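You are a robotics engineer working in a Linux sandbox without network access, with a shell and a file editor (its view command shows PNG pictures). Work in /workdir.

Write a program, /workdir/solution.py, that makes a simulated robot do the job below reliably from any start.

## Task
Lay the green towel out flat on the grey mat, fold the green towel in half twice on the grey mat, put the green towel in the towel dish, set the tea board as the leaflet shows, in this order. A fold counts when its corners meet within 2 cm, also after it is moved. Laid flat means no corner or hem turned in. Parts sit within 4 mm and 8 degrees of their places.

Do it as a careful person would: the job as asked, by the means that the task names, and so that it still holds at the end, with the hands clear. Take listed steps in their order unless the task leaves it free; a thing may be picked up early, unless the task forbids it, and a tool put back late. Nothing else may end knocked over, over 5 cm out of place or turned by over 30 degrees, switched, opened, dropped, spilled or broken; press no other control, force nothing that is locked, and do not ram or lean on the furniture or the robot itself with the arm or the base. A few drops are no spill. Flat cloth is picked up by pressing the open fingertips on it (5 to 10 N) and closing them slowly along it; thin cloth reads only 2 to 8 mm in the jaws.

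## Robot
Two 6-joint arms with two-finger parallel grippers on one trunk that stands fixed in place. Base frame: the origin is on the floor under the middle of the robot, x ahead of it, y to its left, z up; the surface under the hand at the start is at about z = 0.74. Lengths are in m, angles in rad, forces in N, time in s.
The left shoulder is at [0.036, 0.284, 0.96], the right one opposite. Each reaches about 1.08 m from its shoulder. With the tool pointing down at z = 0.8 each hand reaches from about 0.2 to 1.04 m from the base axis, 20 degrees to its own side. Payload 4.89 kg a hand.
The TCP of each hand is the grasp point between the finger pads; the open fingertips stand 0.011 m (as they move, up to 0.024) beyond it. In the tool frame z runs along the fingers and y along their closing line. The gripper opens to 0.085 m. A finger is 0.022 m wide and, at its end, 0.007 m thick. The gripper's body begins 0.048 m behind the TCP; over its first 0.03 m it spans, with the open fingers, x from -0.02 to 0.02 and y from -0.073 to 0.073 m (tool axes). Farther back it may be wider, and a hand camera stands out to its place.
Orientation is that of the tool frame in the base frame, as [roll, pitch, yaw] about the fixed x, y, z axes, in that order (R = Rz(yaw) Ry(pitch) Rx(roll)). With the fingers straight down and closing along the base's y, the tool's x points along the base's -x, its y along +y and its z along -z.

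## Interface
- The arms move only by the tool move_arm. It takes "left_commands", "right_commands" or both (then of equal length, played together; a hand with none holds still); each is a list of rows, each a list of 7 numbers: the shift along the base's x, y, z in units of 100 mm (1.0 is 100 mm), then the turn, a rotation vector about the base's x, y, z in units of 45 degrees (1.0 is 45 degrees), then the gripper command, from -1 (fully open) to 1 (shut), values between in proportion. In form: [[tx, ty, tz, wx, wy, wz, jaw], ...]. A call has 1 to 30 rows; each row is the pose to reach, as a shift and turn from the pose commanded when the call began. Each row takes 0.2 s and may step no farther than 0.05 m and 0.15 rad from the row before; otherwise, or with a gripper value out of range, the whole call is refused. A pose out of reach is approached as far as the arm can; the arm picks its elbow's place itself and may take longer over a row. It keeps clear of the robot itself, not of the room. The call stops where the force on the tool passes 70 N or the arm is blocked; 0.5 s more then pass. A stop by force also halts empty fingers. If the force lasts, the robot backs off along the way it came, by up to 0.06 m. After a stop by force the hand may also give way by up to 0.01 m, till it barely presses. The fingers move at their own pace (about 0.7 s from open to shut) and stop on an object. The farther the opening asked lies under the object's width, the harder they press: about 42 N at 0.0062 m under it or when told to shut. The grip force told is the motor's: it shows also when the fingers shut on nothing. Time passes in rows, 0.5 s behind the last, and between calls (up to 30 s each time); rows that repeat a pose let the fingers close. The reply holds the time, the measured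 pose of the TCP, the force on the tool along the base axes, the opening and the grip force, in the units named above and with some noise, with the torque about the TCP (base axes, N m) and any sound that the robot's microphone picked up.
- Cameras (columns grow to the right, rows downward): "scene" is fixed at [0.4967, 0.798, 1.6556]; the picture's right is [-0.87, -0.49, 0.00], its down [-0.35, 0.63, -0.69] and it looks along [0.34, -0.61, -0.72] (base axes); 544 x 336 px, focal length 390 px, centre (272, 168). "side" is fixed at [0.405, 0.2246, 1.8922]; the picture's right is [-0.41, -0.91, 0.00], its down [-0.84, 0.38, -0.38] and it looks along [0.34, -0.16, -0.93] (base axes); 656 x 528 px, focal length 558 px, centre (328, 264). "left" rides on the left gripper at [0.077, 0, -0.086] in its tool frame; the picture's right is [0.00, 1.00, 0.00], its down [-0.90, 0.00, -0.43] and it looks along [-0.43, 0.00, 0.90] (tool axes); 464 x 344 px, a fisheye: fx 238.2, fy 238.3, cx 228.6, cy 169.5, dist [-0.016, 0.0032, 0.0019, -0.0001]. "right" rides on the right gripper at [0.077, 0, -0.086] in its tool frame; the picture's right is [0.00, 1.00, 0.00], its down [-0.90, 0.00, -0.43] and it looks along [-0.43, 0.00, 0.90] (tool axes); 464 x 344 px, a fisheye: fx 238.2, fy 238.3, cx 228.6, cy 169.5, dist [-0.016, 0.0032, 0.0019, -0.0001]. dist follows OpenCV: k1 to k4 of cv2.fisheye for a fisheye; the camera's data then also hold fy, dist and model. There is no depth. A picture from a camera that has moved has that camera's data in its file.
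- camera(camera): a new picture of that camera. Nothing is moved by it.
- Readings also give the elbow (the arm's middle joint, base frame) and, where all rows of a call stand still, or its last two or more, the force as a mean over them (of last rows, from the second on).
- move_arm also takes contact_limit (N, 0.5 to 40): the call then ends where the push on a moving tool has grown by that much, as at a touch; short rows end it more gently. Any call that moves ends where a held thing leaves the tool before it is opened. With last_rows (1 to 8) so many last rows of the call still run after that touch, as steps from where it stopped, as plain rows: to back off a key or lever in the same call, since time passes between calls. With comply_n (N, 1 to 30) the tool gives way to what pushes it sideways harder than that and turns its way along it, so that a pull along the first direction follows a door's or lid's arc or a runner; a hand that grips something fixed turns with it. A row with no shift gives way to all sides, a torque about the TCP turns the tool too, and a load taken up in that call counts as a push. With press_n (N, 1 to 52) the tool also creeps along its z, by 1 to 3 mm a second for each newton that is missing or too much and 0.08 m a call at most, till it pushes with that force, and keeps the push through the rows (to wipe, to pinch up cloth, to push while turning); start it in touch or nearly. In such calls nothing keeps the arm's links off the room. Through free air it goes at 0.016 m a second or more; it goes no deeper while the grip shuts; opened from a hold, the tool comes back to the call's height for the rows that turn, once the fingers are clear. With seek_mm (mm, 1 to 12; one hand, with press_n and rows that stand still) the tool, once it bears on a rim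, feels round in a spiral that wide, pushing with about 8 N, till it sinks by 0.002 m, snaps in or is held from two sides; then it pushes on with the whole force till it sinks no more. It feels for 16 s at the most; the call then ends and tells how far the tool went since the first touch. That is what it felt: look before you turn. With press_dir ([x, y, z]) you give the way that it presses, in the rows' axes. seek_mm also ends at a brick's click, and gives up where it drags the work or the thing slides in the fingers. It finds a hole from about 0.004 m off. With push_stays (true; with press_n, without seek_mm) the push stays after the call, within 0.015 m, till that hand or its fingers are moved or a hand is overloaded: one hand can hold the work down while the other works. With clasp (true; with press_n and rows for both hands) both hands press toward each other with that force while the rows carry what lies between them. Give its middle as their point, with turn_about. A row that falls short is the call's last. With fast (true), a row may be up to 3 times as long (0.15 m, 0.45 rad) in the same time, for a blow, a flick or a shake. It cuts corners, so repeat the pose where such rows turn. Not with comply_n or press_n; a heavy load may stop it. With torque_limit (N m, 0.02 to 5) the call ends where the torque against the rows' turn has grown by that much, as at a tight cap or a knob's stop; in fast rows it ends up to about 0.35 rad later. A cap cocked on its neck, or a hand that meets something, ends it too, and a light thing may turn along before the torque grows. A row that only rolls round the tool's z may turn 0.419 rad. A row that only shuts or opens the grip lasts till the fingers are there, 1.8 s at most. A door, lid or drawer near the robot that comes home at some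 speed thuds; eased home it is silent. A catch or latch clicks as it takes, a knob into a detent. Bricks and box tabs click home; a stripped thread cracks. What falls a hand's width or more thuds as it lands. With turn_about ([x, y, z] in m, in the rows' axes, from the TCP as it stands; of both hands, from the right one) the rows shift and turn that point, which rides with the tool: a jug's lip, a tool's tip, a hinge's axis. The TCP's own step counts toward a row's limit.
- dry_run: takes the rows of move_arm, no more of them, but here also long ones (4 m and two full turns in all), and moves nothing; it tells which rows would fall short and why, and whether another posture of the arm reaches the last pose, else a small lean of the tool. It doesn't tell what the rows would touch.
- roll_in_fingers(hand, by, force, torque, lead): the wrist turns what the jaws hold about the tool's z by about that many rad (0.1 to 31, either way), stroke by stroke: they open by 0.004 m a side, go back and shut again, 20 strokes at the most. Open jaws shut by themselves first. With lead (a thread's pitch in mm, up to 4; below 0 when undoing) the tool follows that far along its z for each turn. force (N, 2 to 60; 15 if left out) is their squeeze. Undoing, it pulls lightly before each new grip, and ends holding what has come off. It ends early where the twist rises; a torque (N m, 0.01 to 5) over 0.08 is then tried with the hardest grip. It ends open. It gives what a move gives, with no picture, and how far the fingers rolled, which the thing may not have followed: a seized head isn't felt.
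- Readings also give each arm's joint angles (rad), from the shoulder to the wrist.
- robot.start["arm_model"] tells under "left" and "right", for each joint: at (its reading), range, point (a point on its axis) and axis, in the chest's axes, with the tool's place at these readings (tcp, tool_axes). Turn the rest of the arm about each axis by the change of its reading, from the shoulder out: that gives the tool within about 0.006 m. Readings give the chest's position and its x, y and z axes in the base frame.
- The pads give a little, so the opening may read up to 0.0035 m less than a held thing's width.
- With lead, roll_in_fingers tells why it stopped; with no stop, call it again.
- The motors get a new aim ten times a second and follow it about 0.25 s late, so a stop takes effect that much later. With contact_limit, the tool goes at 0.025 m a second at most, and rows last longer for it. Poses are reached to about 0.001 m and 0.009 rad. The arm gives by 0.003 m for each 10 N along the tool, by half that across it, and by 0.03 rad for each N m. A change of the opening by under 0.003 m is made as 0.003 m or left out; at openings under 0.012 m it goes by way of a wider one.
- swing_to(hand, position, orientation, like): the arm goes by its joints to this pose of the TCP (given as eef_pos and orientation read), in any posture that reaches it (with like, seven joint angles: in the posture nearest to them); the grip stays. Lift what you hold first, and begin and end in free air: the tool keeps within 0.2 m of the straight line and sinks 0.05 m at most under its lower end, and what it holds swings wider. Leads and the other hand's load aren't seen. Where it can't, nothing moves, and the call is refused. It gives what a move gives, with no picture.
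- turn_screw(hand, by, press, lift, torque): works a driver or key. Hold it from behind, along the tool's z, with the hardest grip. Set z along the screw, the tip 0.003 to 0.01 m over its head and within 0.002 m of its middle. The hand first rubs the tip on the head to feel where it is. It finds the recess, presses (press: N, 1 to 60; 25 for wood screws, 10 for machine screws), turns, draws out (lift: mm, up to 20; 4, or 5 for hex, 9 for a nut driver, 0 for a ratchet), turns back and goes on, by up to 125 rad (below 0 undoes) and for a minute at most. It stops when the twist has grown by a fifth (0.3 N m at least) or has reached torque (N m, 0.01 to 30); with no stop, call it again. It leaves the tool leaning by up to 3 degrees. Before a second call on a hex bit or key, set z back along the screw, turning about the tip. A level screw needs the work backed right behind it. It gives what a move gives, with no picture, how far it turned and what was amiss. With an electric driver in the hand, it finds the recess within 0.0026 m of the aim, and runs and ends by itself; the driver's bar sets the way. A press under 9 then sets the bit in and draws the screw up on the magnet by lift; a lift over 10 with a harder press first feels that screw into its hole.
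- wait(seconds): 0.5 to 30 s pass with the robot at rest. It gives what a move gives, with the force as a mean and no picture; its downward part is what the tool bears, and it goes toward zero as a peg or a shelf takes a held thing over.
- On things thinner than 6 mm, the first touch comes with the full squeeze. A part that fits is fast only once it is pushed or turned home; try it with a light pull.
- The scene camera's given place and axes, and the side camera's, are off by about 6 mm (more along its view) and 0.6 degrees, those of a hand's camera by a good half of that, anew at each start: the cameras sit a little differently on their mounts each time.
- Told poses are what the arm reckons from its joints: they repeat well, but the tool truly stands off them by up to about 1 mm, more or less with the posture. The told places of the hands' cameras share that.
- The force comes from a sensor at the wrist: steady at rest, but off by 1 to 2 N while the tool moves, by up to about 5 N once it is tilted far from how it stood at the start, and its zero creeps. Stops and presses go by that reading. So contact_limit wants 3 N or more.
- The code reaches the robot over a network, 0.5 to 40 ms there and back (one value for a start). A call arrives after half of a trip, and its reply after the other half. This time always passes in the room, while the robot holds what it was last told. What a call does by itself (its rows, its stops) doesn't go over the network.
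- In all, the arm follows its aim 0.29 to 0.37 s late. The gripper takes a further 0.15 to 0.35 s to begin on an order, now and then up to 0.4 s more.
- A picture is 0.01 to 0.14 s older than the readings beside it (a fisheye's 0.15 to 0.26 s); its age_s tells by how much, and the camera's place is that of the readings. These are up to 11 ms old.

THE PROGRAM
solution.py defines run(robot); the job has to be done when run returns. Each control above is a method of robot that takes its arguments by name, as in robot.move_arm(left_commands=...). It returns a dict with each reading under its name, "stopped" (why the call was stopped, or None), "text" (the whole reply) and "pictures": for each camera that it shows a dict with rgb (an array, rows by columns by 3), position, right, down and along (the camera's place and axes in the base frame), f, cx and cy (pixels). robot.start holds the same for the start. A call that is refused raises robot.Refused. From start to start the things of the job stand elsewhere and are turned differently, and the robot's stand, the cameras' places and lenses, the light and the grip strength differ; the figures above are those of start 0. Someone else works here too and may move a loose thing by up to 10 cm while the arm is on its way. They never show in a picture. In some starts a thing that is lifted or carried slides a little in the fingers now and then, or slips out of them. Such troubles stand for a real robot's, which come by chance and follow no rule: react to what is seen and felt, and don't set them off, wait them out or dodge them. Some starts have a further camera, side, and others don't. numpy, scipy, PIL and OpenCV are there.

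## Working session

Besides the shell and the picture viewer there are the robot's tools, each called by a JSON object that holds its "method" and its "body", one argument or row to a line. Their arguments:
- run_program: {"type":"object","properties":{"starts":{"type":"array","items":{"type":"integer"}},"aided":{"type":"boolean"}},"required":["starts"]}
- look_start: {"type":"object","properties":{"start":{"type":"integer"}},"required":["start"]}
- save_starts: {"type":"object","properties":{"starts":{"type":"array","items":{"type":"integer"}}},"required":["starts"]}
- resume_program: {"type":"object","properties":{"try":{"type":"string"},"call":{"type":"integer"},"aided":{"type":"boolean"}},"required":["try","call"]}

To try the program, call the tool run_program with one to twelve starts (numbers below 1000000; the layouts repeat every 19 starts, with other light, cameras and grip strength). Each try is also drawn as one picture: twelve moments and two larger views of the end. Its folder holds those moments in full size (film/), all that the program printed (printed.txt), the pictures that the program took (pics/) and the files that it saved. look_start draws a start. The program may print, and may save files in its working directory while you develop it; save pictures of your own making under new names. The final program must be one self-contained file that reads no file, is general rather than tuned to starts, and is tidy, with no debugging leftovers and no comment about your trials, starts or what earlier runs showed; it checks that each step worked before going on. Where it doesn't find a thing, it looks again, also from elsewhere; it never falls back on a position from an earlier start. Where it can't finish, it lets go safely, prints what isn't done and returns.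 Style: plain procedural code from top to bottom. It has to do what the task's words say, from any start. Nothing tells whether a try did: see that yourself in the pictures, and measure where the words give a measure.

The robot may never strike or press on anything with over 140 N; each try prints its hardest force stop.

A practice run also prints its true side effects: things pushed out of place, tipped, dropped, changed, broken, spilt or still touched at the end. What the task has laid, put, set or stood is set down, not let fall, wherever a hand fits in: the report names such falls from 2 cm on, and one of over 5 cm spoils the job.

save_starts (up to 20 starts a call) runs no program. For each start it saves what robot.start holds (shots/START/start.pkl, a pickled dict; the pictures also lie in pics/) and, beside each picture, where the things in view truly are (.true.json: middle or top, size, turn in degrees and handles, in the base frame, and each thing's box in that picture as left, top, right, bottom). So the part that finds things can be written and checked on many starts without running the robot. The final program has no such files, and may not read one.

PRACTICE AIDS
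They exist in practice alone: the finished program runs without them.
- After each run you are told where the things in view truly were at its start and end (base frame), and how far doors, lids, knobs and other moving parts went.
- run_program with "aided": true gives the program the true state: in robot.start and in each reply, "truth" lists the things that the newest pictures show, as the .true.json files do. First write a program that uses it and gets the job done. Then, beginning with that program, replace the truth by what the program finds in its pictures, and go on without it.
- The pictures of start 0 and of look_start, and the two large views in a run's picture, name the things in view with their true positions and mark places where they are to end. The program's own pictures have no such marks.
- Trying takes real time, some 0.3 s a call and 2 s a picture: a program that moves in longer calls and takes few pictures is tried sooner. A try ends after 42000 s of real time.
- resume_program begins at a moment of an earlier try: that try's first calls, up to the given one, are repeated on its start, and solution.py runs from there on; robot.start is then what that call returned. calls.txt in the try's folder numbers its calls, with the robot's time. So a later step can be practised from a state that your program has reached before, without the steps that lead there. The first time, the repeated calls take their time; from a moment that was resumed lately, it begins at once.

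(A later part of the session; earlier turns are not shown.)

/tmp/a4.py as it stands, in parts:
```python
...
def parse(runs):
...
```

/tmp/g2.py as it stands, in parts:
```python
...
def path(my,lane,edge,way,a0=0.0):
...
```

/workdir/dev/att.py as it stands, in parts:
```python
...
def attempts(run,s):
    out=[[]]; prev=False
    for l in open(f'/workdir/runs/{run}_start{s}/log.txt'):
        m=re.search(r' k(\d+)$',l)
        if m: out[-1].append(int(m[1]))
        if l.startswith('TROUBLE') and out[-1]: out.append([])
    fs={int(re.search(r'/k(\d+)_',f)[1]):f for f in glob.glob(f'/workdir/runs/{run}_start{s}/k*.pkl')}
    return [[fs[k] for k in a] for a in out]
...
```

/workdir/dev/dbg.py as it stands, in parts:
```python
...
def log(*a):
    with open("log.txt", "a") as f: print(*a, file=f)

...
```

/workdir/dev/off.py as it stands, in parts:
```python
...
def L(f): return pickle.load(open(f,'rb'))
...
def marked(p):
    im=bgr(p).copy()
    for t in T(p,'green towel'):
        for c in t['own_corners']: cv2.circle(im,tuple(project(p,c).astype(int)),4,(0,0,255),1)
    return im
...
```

```bash
cd /workdir && cat > /tmp/a7.py <<'E'
import sys; sys.path.insert(0,'/tmp'); from a4 import *
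one=[];two=[];dish=[]
for run in sys.argv[1:]:
  for r in parse([run]):
    c=r['c']
    if 'one' in c and r['F']:
        a=c['one'][0]; one.append((r['F'][0],round(max(np.linalg.norm(a[0]-a[1]),np.linalg.norm(a[2]-a[3]))),run+':'+r['s'], round(sp(c['two'][0])) if 'two' in c else None))
    if 'two' in c and len(r['F'])>1: two.append((r['F'][1],round(sp(c['two'][0]))))
    if 'dish' in c and len(r['F'])>2: dish.append((r['F'][2],round(sp(c['dish'][0])),round(sp(c['cornerdish'][-1])) if 'cornerdish' in c else None, run+':'+r['s']))
print('one',len(one))
for x in sorted(one,key=lambda x:x[1]):
    if x[1]>14 or abs(x[0][0]-159.5)>4.6 or abs(x[0][1]-317)>5 or x[0][2]>11: print(*x)
print('two good',[ (F[0],F[1]) for F,s in two if s<20 and abs(F[0]-162.5)+abs(F[1]-157)>6])
print('dish',len(dish)); print(*[x for x in sorted(dish,key=lambda x:x[1]) if x[1]>15],sep='\n'); d=np.array([x[0] for x in dish if x[1]<=17]); print(d.min(0),d.mean(0),d.max(0))
E
python3 /tmp/a7.py 075 076 077 078 079 081 082 083 084 085 086 087 088
```

```text
one 121
[156, 311, 6] 4 079:120 13
[158, 311, 8] 6 079:117 36
[152, 314, 9] 7 088:114 None
[154, 313, 5] 10 078:99 16
[159, 317, 12] 11 088:136 13
[160, 320, 12] 12 087:150 182
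[159, 321, 15] 12 088:114 None
[156, 313, 12] 12 088:135 212
[158, 316, 4] 15 075:76 None
[158, 315, 7] 15 075:83 None
[159, 318, 8] 15 078:102 15
[155, 314, 10] 15 088:143 15
[158, 316, 3] 16 075:76 None
[159, 318, 6] 16 079:114 53
[157, 315, 4] 16 088:135 23
[157, 314, 9] 16 088:83 62
[157, 313, 8] 17 078:113 21
[158, 316, 4] 17 088:143 24
[155, 315, 9] 19 088:114 16
[154, 312, 5] 19 088:141 175
[157, 311, 6] 22 075:79 15
[160, 317, 6] 23 078:107 28
[157, 313, 14] 28 088:92 None
[157, 318, 8] 29 086:150 None
[155, 317, 11] 33 075:83 None
[153, 317, 7] 40 086:145 None
[162, 326, 15] 41 075:92 None
[162, 324, 14] 41 075:92 None
[157, 318, 15] 42 075:83 None
[164, 326, 12] 42 075:92 None
[161, 328, 16] 45 075:92 None
[156, 316, 17] 50 075:83 None
two good [(166, 162), (162, 163), (160, 161), (164, 163), (165, 162), (158, 154), (165, 161), (166, 163), (166, 161), (169, 160)]
dish 47
([158, 157, 8], 16, 16, '078:108')
([159, 151, 7], 16, 16, '079:116')
([158, 154, 7], 16, 16, '079:119')
([154, 155, 9], 16, 15, '088:144')
([151, 157, 12], 17, 17, '078:111')
([167, 156, 10], 17, 17, '078:113')
([162, 158, 13], 18, None, '075:80')
([160, 159, 9], 18, 18, '078:112')
([160, 157, 14], 18, None, '079:118')
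([165, 157, 14], 18, 20, '085:137')
([156, 156, 6], 19, None, '075:78')
([160, 155, 6], 19, None, '075:86')
([155, 163, 12], 19, 19, '079:128')
([156, 154, 11], 19, 13, '088:137')
([155, 165, 11], 20, 20, '078:106')
([163, 155, 9], 20, 20, '079:114')
([166, 158, 13], 20, 20, '085:136')
([158, 155, 7], 20, 15, '088:143')
([160, 155, 11], 21, None, '088:137')
([172, 155, 7], 23, 23, '085:138')
([160, 165, 19], 25, 25, '078:104')
([151, 157, 13], 25, 25, '078:99')
([157, 161, 10], 25, 25, '079:128')
([160, 156, 5], 29, 29, '078:107')
([159, 157, 11], 29, 29, '079:117')
([156, 167, 15], 31, None, '075:81')
([165, 162, 14], 35, 35, '085:135')
[151 145   5] [159.73076923 153.96153846   9.23076923] [170 160  14]
```

```bash
cd /workdir && cat /tmp/c1.py; python3 /tmp/c1.py 088 | cut -c1-220 | head -60
```

```text
exec(open('/workdir/dev/un.py').read())
sys.path.insert(0,'/tmp'); import a4
ims=[]; N=12
for r in a4.parse(sys.argv[1:]):
    if 'smooth' not in r['pic']: continue
    txt=''.join(open(r['d']+'/log.txt')).split('TROUBLE')[r['k']]
    st=re.findall(r'stroke (\d+) (\w+)',txt)
    if not any(k=='4' for k,_ in st): continue
    ks=[('spread',r['pic']['spread'][0],'')]+[('walk',k,'w') for k in r['pic']['walk'][1::2]][:5]
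    ks+=[None]*(6-len(ks))+[('smooth',k,'s '+' '.join(s)) for k,s in zip(r['pic']['smooth'],st+[('',)])][:6]
    ks+=[None]*(N-len(ks))
    for e in ks:
        if e is None: ims.append(np.zeros((125,125,3),np.uint8)); continue
        p=L(f"{r['d']}/k{e[1]:03d}_left_{e[0]}.pkl"); c=np.array(T(p,'green towel')[0]['own_corners']); c=c[np.argmax(c@[1,-1,0])]
        im=topview(p,c[0]-.06,c[0]+.04,c[1]-.04,c[1]+.06,.0008)[:125,:125]; im=np.clip(255*(im/255.)**.6,0,255).astype(np.uint8); cv2.circle(im,(75,50),2,(0,0,255),-1)
        ims.append(label(im,e[2] or '%s:%d'%(r['s'],r['k']+1)))
grid(ims,N)
```

```bash
cd /workdir && cat > /tmp/c2.py <<'E'
import sys; sys.path.insert(0,'/tmp'); from a4 import *
for r in parse(sys.argv[1:]):
    if 'smooth' not in r['pic']: continue
    txt=''.join(open(r['d']+'/log.txt')).split('TROUBLE')[r['k']]
    if 'stroke ' not in txt: continue
    o='%3s:%d'%(r['s'],r['k']+1)
    for blk in txt.split('towel smooth')[1:]:
        op=re.match(r' open (\S+)',blk)[1]
        m=re.search(r'lost \[(.*?)\] short \[(.*?)\]',blk,re.S)
        lost=[int(float(x)) for x in m[1].split()]; sh=[int(x) for x in m[2].split()]
        s=re.search(r'stroke (\d+) (\w+)',blk)
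        o+=' | %s L%s s%d@%d %s'%(op[1:] if op[0]=='0' else '1',','.join(map(str,lost)),max(sh),np.argmax(sh),(s[1]+('u' if s[2] not in('0','False') else 't')) if s else 'OK' if 'FLAT' in blk else 'FAIL')
    print(o)
E
python3 /tmp/c2.py 088
```

```text
114:3 | .98 L1,14,6,4 s14@4 4u | .99 L1,7,6,3 s4@4 OK
114:4 | .98 L1,18,1,4 s6@4 4u | .98 L1,9,1,4 s5@8 4u | .98 L1,8,1,5 s5@8 4t | 1 L1,8,1,4 s4@8 4u | 1 L1,8,2,4 s4@8 OK
128:1 | .98 L2,22,3,2 s11@4 4u | .99 L3,7,2,2 s3@8 4u | 1 L2,6,3,2 s3@0 OK
128:2 | .96 L3,9,8,7 s19@4 4u | .99 L2,23,4,7 s19@4 4u | .98 L2,18,4,7 s20@4 FAIL
128:3 | .97 L9,5,4,4 s17@4 0t | .96 L2,15,7,4 s20@4 4u | .98 L3,12,3,4 s28@4 4u | .97 L1,40,4,5 s41@4 4t | .98 L3,34,4,4 s35@4 FAIL
128:4 | .94 L1,13,8,9 s31@4 4u | .91 L1,50,8,9 s55@4 FAIL
135:2 | .98 L3,3,6,4 s13@8 8t | 1 L4,3,5,4 s6@12 OK
135:3 | .99 L3,9,4,4 s7@12 4u | .99 L4,10,4,4 s9@8 4u | .99 L3,7,4,5 s9@8 OK
136:2 | .98 L1,15,2,4 s13@4 4u | 1 L1,8,2,4 s6@12 4u | 1 L0,10,0,4 s3@0 4t | 1 L3,7,2,4 s3@0 OK
136:3 | .99 L5,17,3,5 s10@4 4u | 1 L4,19,2,5 s4@12 4u | 1 L5,15,3,5 s5@4 4t | 1 L2,18,1,5 s6@4 4u | .99 L2,20,2,5 s6@4 FAIL
137:1 | .97 L0,1,4,4 s10@12 12t | .99 L1,1,2,3 s4@8 OK
137:2 | .96 L3,3,4,4 s14@4 4t | .97 L3,4,3,4 s11@12 12t | .99 L2,5,4,4 s5@1 OK
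137:3 | .98 L2,4,4,3 s9@4 4t | .98 L1,6,4,3 s6@12 OK
141:2 | .99 L4,3,5,3 s14@8 8t | 1 L5,2,11,3 s13@8 8u | 1 L5,2,2,3 s7@0 OK
143:3 | .94 L3,1,9,3 s16@4 8u | .94 L4,2,4,5 s16@4 4t | .98 L2,1,4,4 s9@12 OK
144:1 | 1 L4,16,2,4 s12@4 4u | 1 L4,6,4,4 s4@0 OK
144:2 | .99 L0,16,3,3 s12@4 4u | .99 L1,8,4,4 s7@1 4u | .99 L1,5,3,4 s6@1 OK
144:3 | .91 L31,15,4,5 s42@1 0t | .9 L1,13,4,4 s40@1 4u | .91 L33,14,4,4 s40@1 0u | .87 L34,15,4,5 s50@0 FAIL
144:4 | .98 L1,10,5,2 s13@4 4u | .98 L1,6,4,3 s11@4 4t | .99 L2,8,4,2 s7@12 4t | 1 L1,8,5,3 s3@0 4u | 1 L2,9,4,3 s3@0 4u | 1 L1,5,3,4 s4@0 OK
150:3 | 1 L2,10,2,4 s3@1 4u | 1 L2,4,1,4 s2@1 OK
150:4 | .95 L2,2,3,8 s17@0 12t | .95 L1,2,3,5 s15@0 0t | .99 L2,3,2,4 s7@8 OK
 83:2 | .97 L1,0,2,2 s11@0 0t | .99 L2,1,3,2 s7@12 OK
 92:4 | .97 L0,11,4,4 s11@8 4u | .97 L0,7,4,4 s13@8 8t | .97 L1,7,3,4 s11@8 8t | .94 L1,6,5,4 s12@8 8t | .93 L2,7,5,4 s14@12 12t | .96 L2,7,5,5 s15@8 8u | .93 L3,7,2,4 s14@8 8t | .92 L4,6,2,4 s15@12 12t | .96 L1,7,2,4 s16@8 8t | .94 L3,8,16,4 s17@8 8u | .93 L1,8,23,4 s23@8 8u | .93 L0,7,6,4 s13@8 OK
```

View /workdir/v/a.png

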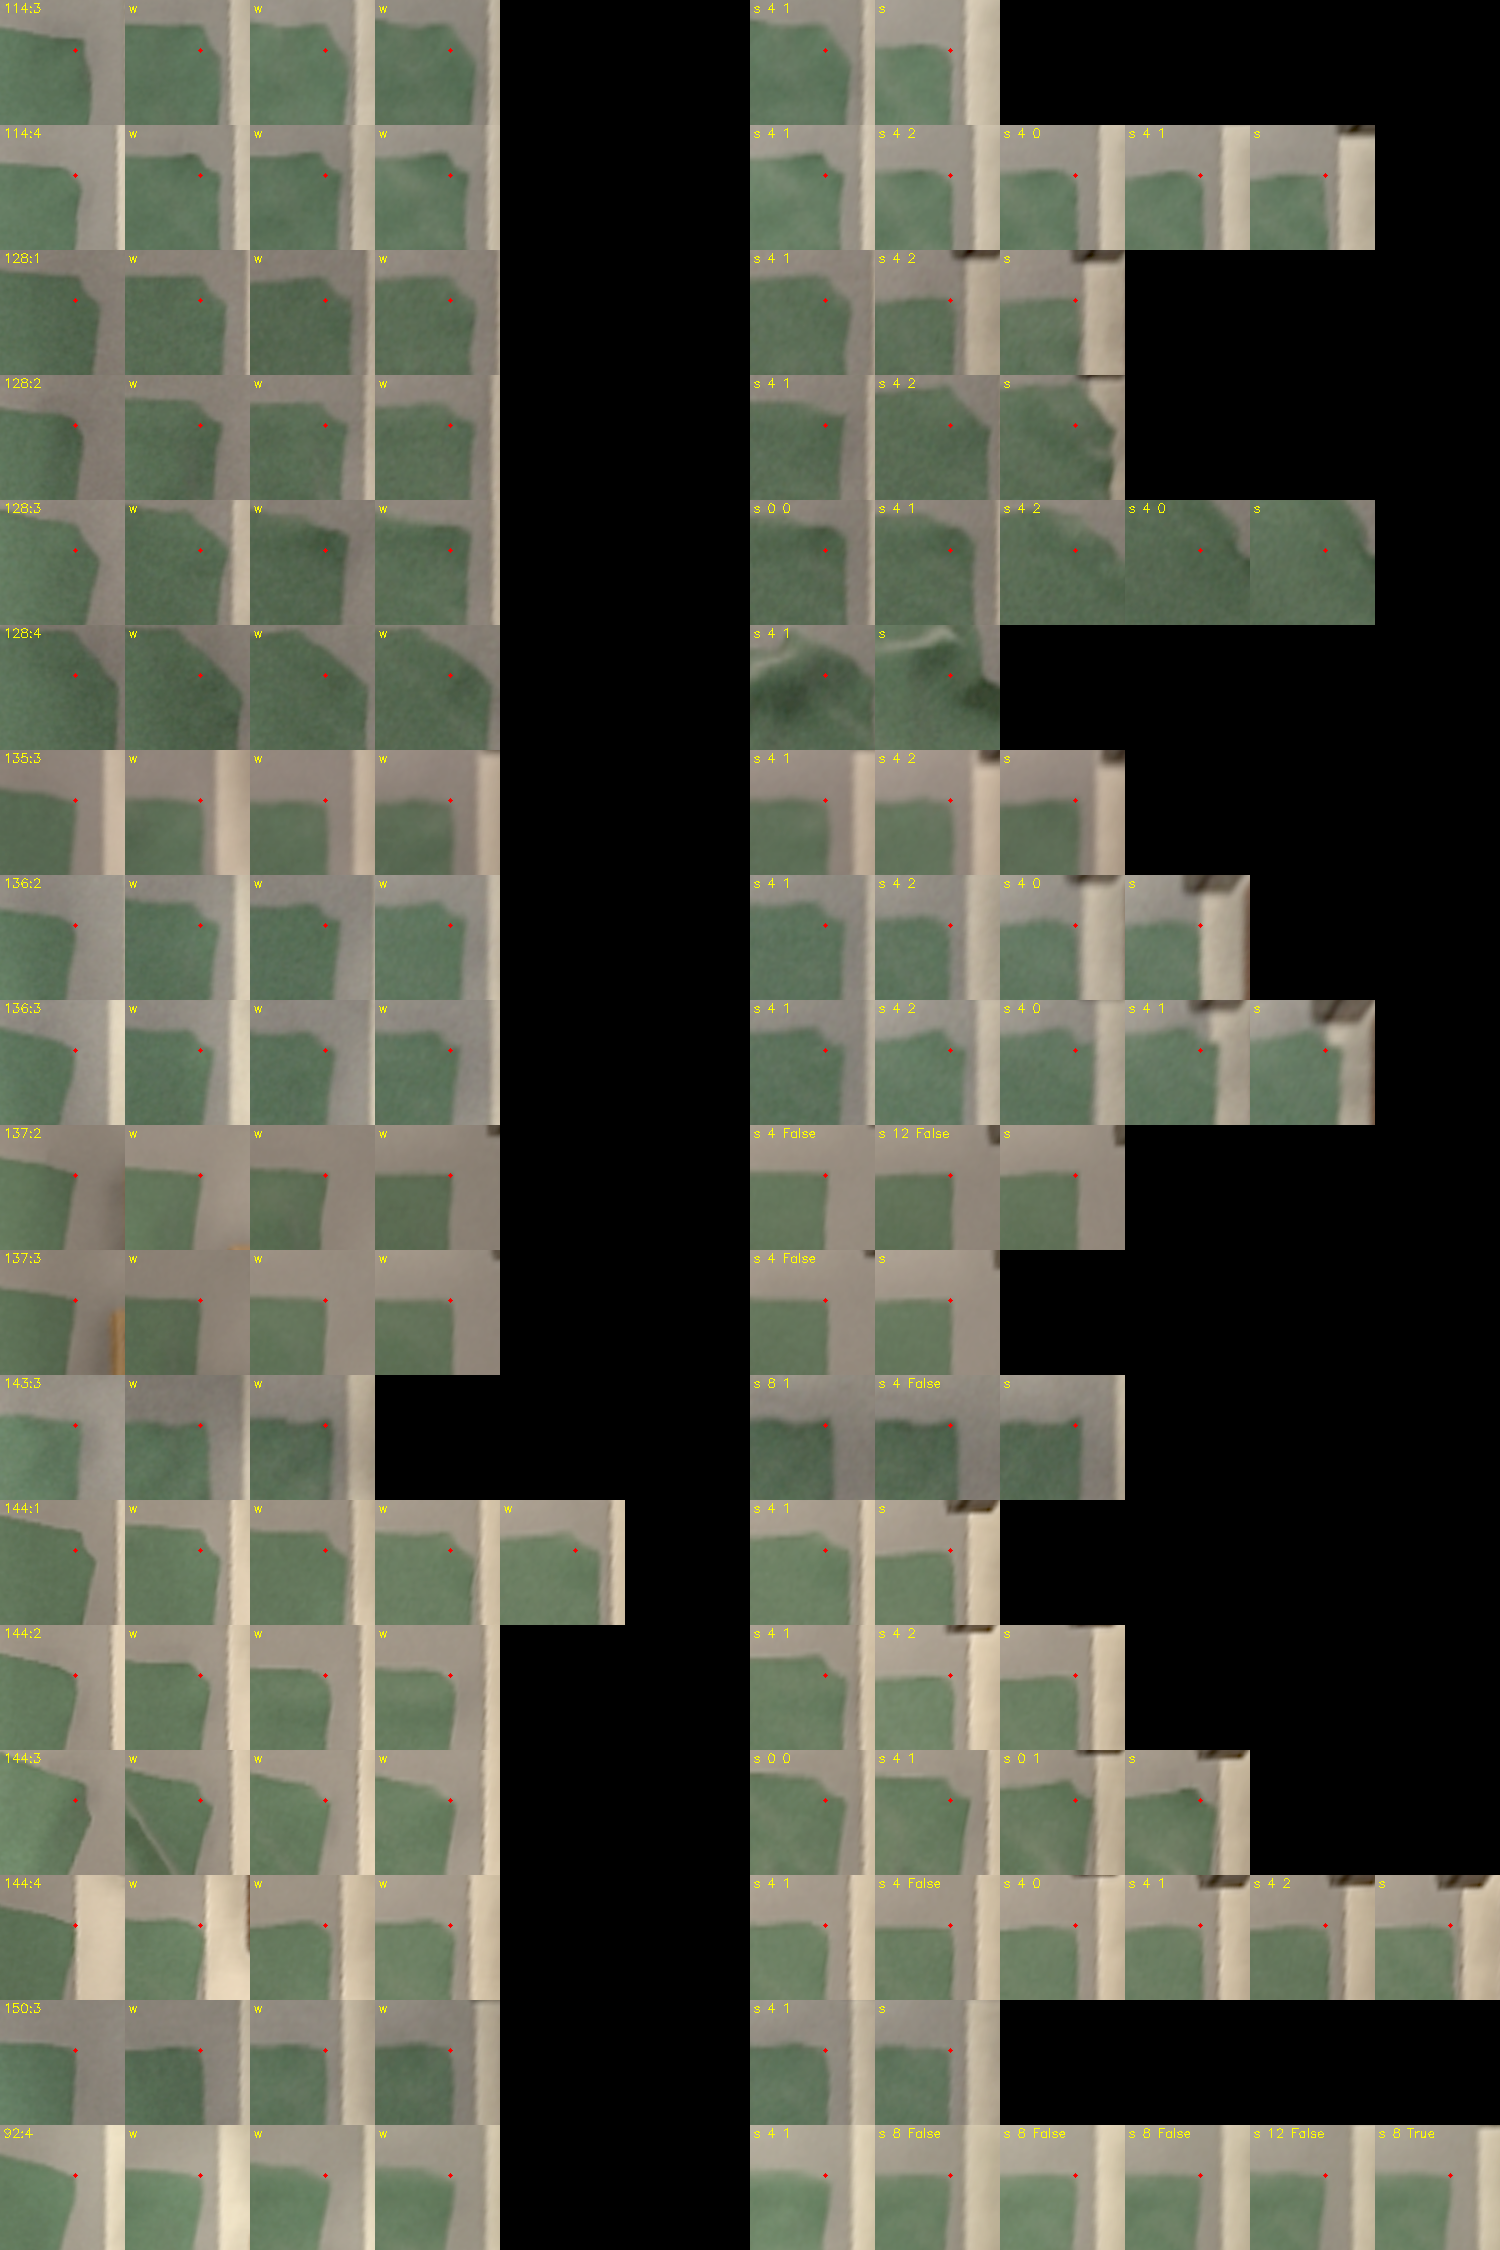

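```bash
cd /workdir; cat dev/att.py
```

```text
"""att.py RUN START:ATTEMPT ... -- names : one row per attempt, last picture of each name (name^ = first)"""
exec(open('/workdir/dev/off.py').read())
import re
def attempts(run,s):
    out=[[]]; prev=False
    for l in open(f'/workdir/runs/{run}_start{s}/log.txt'):
        m=re.search(r' k(\d+)$',l)
        if m: out[-1].append(int(m[1]))
        if l.startswith('TROUBLE') and out[-1]: out.append([])
    fs={int(re.search(r'/k(\d+)_',f)[1]):f for f in glob.glob(f'/workdir/runs/{run}_start{s}/k*.pkl')}
    return [[fs[k] for k in a] for a in out]
if __name__=='__main__':
    run=sys.argv[1]; i=sys.argv.index('--'); rows=[]; W=int(min(300,1560/(len(sys.argv)-i-1)))
    for sa in sys.argv[2:i]:
        s,a=map(int,sa.split(':')); fs=attempts(run,s)[a-1]; row=[]; my=MY[s%19]
        for n in sys.argv[i+1:]:
            c=[f for f in fs if f.endswith('_'+n.rstrip('^')+'.pkl')]
            if not c: row.append(np.zeros((W,W,3),np.uint8)); continue
            p=L(c[0 if n[-1]=='^' else -1]); q=dict(p); q['rgb']=marked(p)[...,::-1]; n=n.rstrip('^')
            if n in('triangle','spread','walk','smooth','one','staggered','two'): im=topview(q,.52,1.0,my-.27,my+.21,.0016)
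            elif n=='dish': im=topview(q,.745,1.025,my-.483,my-.203,.0009,.752)
            elif n in('hang','missed'): im=crop(p)
            else: im=marked(p)[:,60:404]
            row.append(cv2.resize(np.clip(255*(im/255.)**.75,0,255).astype(np.uint8),(W,W),interpolation=cv2.INTER_AREA))
        r=np.hstack(row); cv2.putText(r,sa,(3,15),0,.5,(0,255,255),1); rows.append(r)
    cv2.imwrite('/workdir/v/a.png',np.vstack(rows))
```

```bash
cd /workdir && cat > /tmp/c3.py <<'E'
import sys; sys.path.insert(0,'/tmp'); from a4 import *
out=[]
for r in parse(sys.argv[1:]):
    if 'smooth' not in r['pic']: continue
    txt=''.join(open(r['d']+'/log.txt')).split('TROUBLE')[r['k']]
    g=lambda n:np.array(ast.literal_eval(re.search(r'towel %s open \S+ own (\[\[.*\]\])'%n,txt)[1]))*1000
    try: sh,la=g('sheet'),g('spread')
    except TypeError: continue
    o=r['o']; sh,la=sh[o],la[o]   # far right, near right, near left, far left
    lost=[int(float(x)) for x in re.search(r'lost \[(.*?)\]',txt)[1].split()]
    far=[float(x)*1000 for x in re.search(r'span \S+ \[(.*?)\]',txt)[1].split()]
    out.append((lost[1],'%3s:%d'%(r['s'],r['k']+1),'hangR',f(sh[0]-far),'topR',f(sh[1]-far),'hangL',f(sh[3]-far),'topL',f(sh[2]-far),'laidR',f((la[0]-far)[:2]),'laidL',f((la[3]-far)[:2]),lost[2]))
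for x in sorted(out): print(*x)
E
python3 /tmp/c3.py 088
```

```text
0  83:2 hangR -50  19  33 topR  10   4 324 hangL   7 322  38 topL  21 310 300 laidR -80   7 laidL -44 309 2
0 141:4 hangR   5   8  39 topR  -2  -8 329 hangL -11 314  36 topL  22 286 309 laidR -77 -20 laidL -36 288 3
1 133:2 hangR -27   6  31 topR   5  11 318 hangL  -1 319  32 topL  22 314 297 laidR -66 -18 laidL -35 298 4
1 133:3 hangR -24 -15  35 topR  -4 -14 332 hangL  -4 300  32 topL  19 295 294 laidR -77 -41 laidL -37 275 0
1 135:1 hangR -12  -1  45 topR  -4  -1 325 hangL -17 306  36 topL  21 284 295 laidR -43   4 laidL -48 321 1
1 137:1 hangR -29   0  39 topR  15  -2 328 hangL -15 311  33 topL  21 289 290 laidR -86 -24 laidL -36 288 4
1 143:3 hangR  22  19  33 topR  13  -1 326 hangL -25 314  35 topL  16 292 309 laidR -51   0 laidL -34 309 9
2  92:1 hangR -14  -7  40 topR   8 -10 332 hangL  -3 309  32 topL  19 297 291 laidR -77 -32 laidL -35 283 2
2 114:1 hangR  16   1  32 topR   9  -0 325 hangL -13 311  39 topL  21 306 301 laidR -49 -19 laidL -38 298 5
2 133:1 hangR -16 -42  53 topR   7 -25 339 hangL -22 272  36 topL  20 280 300 laidR -93 -63 laidL -44 249 1
2 136:1 hangR   9   4  36 topR  23   9 323 hangL  -2 313  34 topL  21 294 295 laidR -75 -19 laidL -34 293 4
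2 143:4 hangR  46  37  32 topR  17  -6 329 hangL  -9 337  49 topL  23 276 301 laidR -32  28 laidL -54 338 3
2 150:4 hangR -22  28  22 topR   6   8 321 hangL  -4 334  35 topL  21 323 296 laidR -40  13 laidL -38 327 3
3 135:2 hangR -34   4  37 topR   7  -4 328 hangL   0 311  34 topL  20 306 295 laidR -71 -26 laidL -35 286 6
3 136:4 hangR  10  16  31 topR   9  -7 330 hangL  -8 322  35 topL  16 300 290 laidR -41   5 laidL -38 318 6
3 137:2 hangR -26   2  44 topR  -9 -11 331 hangL   9 313  33 topL  23 295 294 laidR -86 -18 laidL -35 294 4
3 141:2 hangR -24  -9  37 topR  11  -8 330 hangL -11 295  40 topL  19 299 300 laidR -76 -35 laidL -37 272 5
4  83:1 hangR -26 -27  52 topR  13 -15 337 hangL -23 275  35 topL  22 294 296 laidR -91 -53 laidL -37 260 4
4 114:2 hangR -35 -11  40 topR  10 -12 333 hangL -17 298  32 topL  19 298 291 laidR -75 -35 laidL -37 276 1
4 137:3 hangR -46  -1  38 topR   7  -1 327 hangL -22 301  35 topL  24 292 301 laidR -70 -30 laidL -34 286 4
5  92:2 hangR -35 -13  38 topR  -4  -7 329 hangL   3 283   1 topL   8 298 306 laidR -59 -41 laidL  -1 271 3
5 128:3 hangR -35  18  74 topR  15  -3 329 hangL -11 304  34 topL  22 286 295 laidR -108   0 laidL -37 288 4
5 137:4 hangR  25   0  44 topR  -0 -11 332 hangL  10 310  34 topL  19 292 292 laidR -51  -9 laidL -35 307 0
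5 150:1 hangR -10  -8  37 topR  16   3 325 hangL  -6 308  33 topL  21 289 292 laidR -74 -33 laidL -37 282 3
5 150:2 hangR -32   1  47 topR  16  -1 328 hangL -19 301  33 topL  19 294 291 laidR -80 -30 laidL -37 283 6
6 143:1 hangR -23   1  38 topR  18  -4 328 hangL  -9 316  32 topL  22 306 293 laidR -66 -21 laidL -35 295 2
9 128:2 hangR -29  54  51 topR   6   4 323 hangL  20 347  49 topL  21 291 282 laidR -88  21 laidL -57 327 8
9 135:3 hangR -42  -2  38 topR   8  -7 330 hangL  -5 306  34 topL  20 306 300 laidR -69 -28 laidL -36 285 4
10 144:4 hangR -45 -24  59 topR  25  -6 331 hangL  -9 279  33 topL  18 262 288 laidR -100 -50 laidL -38 259 5
10 150:3 hangR   1   7  30 topR   1  -7 329 hangL  -6 320  35 topL  19 295 291 laidR -46  -6 laidL -36 311 2
11  92:4 hangR -39  -6  63 topR  -1  -7 329 hangL   3 298  42 topL  22 282 294 laidR -103 -26 laidL -35 282 4
13 128:4 hangR  -6  51  64 topR  28  16 321 hangL   2 330  49 topL  24 267 286 laidR -95  31 laidL -54 312 8
14 114:3 hangR -46  12  47 topR   3 -12 332 hangL -14 305  34 topL  18 296 290 laidR -81  -9 laidL -38 282 6
15 136:2 hangR -18  17  50 topR   4  -4 327 hangL   5 318  32 topL  23 305 304 laidR -83  -9 laidL -35 300 2
15 144:3 hangR -33  13  70 topR   5  -1 325 hangL -10 306  34 topL  17 289 290 laidR -130   8 laidL -39 279 4
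16 144:1 hangR -45   2  59 topR  11 -16 335 hangL   4 300  29 topL  18 293 288 laidR -105 -17 laidL -35 275 2
16 144:2 hangR -16  -8  65 topR  -2 -10 330 hangL  11 293  30 topL  19 286 291 laidR -103 -21 laidL -35 283 3
17 136:3 hangR -31   4  55 topR  -4  -9 330 hangL -21 311  34 topL  22 287 303 laidR -103 -23 laidL -34 283 3
18 114:4 hangR -42   8  30 topR  -5 -11 330 hangL  -6 312  34 topL  18 297 288 laidR -65 -17 laidL -43 293 1
22 128:1 hangR -28  26  48 topR  11  -1 327 hangL   6 323  31 topL  20 311 292 laidR -77  10 laidL -36 306 3
```

```bash
cd /workdir && rm -f v/a.png && cat > /tmp/c4.py <<'E'
import sys; a=sys.argv; sys.argv=['x']; __name__='x'
exec(open('/workdir/dev/att.py').read())
ims=[]
for sa in a[3:]:
    s,k=map(int,sa.split(':')); fs=attempts(a[1],s)[k-1]
    p=L([f for f in fs if f.endswith('_'+a[2]+'.pkl')][0]); im=np.clip(255*(marked(p)/255.)**.7,0,255).astype(np.uint8); cv2.putText(im,sa,(3,15),0,.5,(0,255,255),1); ims.append(im)
while len(ims)%3: ims.append(ims[0]*0)
cv2.imwrite('/workdir/v/a.png',np.vstack([np.hstack(ims[i:i+3]) for i in range(0,len(ims),3)]))
E
python3 /tmp/c4.py 088 sheet 128:3 144:3 136:3 144:2 128:4 133:2; ls runs/088_start128/film | head -20
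```

```text
00_0s.png
01_38s.png
02_89s.png
03_133s.png
04_187s.png
05_291s.png
06_409s.png
07_633s.png
08_741s.png
09_866s.png
10_1073s.png
11_1254s.png
```

View /workdir/v/a.png

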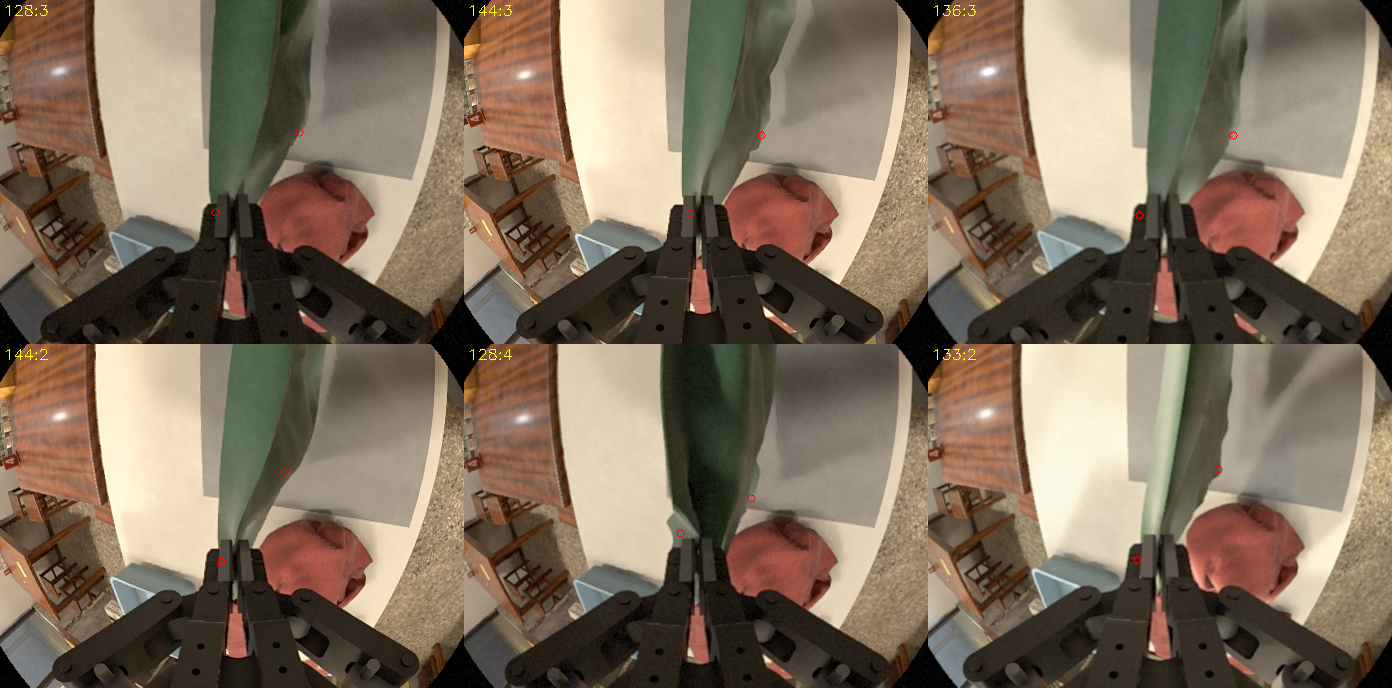

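```bash
cd /workdir && cat > /tmp/c3.py <<'E'
import sys; sys.path.insert(0,'/tmp'); from a4 import *
out=[]
for r in parse(sys.argv[1:]):
    if 'smooth' not in r['pic']: continue
    txt=''.join(open(r['d']+'/log.txt')).split('TROUBLE')[r['k']]
    g=lambda n,i=0:np.array(ast.literal_eval(re.findall(r'towel %s open \S+ own (\[\[.*\]\])'%n,txt)[i]))[r['o']]*1000
    sh,la,tr,ha=g('sheet'),g('spread'),g('triangle'),g('hang',-1)
    lost=[int(float(x)) for x in re.search(r'lost \[(.*?)\]',txt)[1].split()]
    n=np.linalg.norm
    ah=np.array([np.cos(1.36-np.pi/2),np.sin(1.36-np.pi/2),0]); al=np.array([-ah[1],ah[0],0])
    out.append((lost[1],'%3s:%d'%(r['s'],r['k']+1),'hang: L-lowapex, L-upapex, tip-low, tip-up',f([n(ha[2]-ha[0]),n(ha[2]-ha[3]),n(ha[1]-ha[0]),n(ha[1]-ha[3])]),'| tri',*[f([(tr[i]-tr[1])@ah,(tr[i]-tr[1])@al,tr[i][2]-741])+' /' for i in (0,2,3)],'sheet hem %.0f'%n(sh[0]-sh[3])))
for x in sorted(out): print(*x[:2],*x[3:])
E
python3 /tmp/c3.py 088
```

```text
0  83:2 117 309 165 442 | tri 121 232   1 / 190 222   1 / -11 406   1 / sheet hem 308
0 141:4 124 308 165 443 | tri 134 238   5 / 159 222   9 /  24 438   1 / sheet hem 306
1 133:2 115 305 169 432 | tri  53 232   1 / 190 212   4 /  27 376  17 / sheet hem 314
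1 133:3 164 302 185 440 | tri 120 223   1 / 186 233   1 /   8 396   1 / sheet hem 316
1 135:1  85 316 162 446 | tri 157 234   2 / 155 225   3 /   0 400  11 / sheet hem 307
1 137:1 112 304 159 453 | tri 132 233   1 / 146 236   1 /  27 448  10 / sheet hem 311
1 143:3  23 300 176 452 | tri 147 243   4 / 143 234  14 /  10 446   9 / sheet hem 299
2  92:1  37 301 144 452 | tri 140 233   1 / 169 246   1 /   4 447   1 / sheet hem 316
2 114:1 162 309 159 445 | tri 125 261   1 / 175 240   1 /  -2 373   1 / sheet hem 311
2 133:1 108 308 179 443 | tri 100 232   1 / 190 230   1 / -14 412   1 / sheet hem 315
2 136:1  20 297 189 439 | tri 127 234   7 / 128 240   7 /   5 444  11 / sheet hem 309
2 143:4 165 303 167 442 | tri 149 254  17 / 138 224  15 / -83 434   4 / sheet hem 305
2 150:4 113 312 185 437 | tri 142 230   1 / 200 229   3 / -50 422   1 / sheet hem 307
3 135:2 128 283 170 432 | tri 127 218   1 / 179 245   5 /  43 381   1 / sheet hem 309
3 136:4  42 301 174 447 | tri 152 256   9 / 174 241   1 /  38 435   6 / sheet hem 307
3 137:2  40 309 158 448 | tri 146 232   1 / 178 238   3 /  10 439   1 / sheet hem 313
3 141:2  40 285 176 426 | tri  80 233   1 / 194 233   1 /  10 408  13 / sheet hem 304
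4  83:1  91 313 187 437 | tri 123 232   2 / 185 242   3 / -69 425  17 / sheet hem 302
4 114:2  40 298 218 446 | tri  93 231   1 / 189 238   1 / -25 427   6 / sheet hem 310
4 137:3 137 276 135 429 | tri  68 144   5 / 135 234   4 /   7 416  10 / sheet hem 303
5  92:2  38 302 146 449 | tri 180 232   1 / 162 232   6 / -58 440   1 / sheet hem 301
5 128:3  64 303 171 444 | tri  72 211   1 / 136 220   1 /   4 439   1 / sheet hem 290
5 137:4  87 307 170 448 | tri 159 247   2 / 174 233   1 /  18 438   6 / sheet hem 311
5 150:1 113 293 164 450 | tri 127 231   1 / 125 237   4 /  -5 443   1 / sheet hem 316
5 150:2 106 307 163 450 | tri  12 148  12 / 161 225   1 /  14 442   1 / sheet hem 301
6 143:1 150 306 194 453 | tri 134 229   1 / 166 251   2 /  -0 446   1 / sheet hem 315
9 128:2 119 314 195 448 | tri 109 222   1 / 136 218   1 /   2 439   1 / sheet hem 297
9 135:3  98 309 190 436 | tri 111 231   2 / 198 228   7 / -12 357  19 / sheet hem 310
10 144:4  16 298 162 449 | tri 105 231   1 / 113 228   1 /   3 438   1 / sheet hem 306
10 150:3 104 314 169 449 | tri  28 166  13 / 183 222   1 / -22 441   1 / sheet hem 313
11  92:4  40 276 164 421 | tri 111 219   1 / 130 244   7 /  22 426  19 / sheet hem 308
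13 128:4  93 302 176 447 | tri  74 237   3 / 126 224   1 / -16 438   1 / sheet hem 280
14 114:3  41 292 143 444 | tri 124 224   1 / 176 242   1 /  11 435   6 / sheet hem 295
15 136:2  54 307 155 452 | tri 118 239   1 / 153 246  11 / -10 446   1 / sheet hem 302
15 144:3 132 309 160 444 | tri  38 166   1 / 167 203   1 / -31 430  16 / sheet hem 296
16 144:1  39 300 189 454 | tri 107 230   1 / 173 247   1 /  -1 450   1 / sheet hem 303
16 144:2 127 305 159 444 | tri 129 212   1 / 158 227   1 /  38 441  12 / sheet hem 304
17 136:3  90 281 150 442 | tri  52 179   1 / 155 235  10 /  39 440  13 / sheet hem 308
18 114:4  51 312 156 433 | tri 138 233   1 / 184 231   1 /   5 439   1 / sheet hem 306
22 128:1  11 304 145 452 | tri 124 231   1 / 174 248   1 / -64 444   2 / sheet hem 299
```

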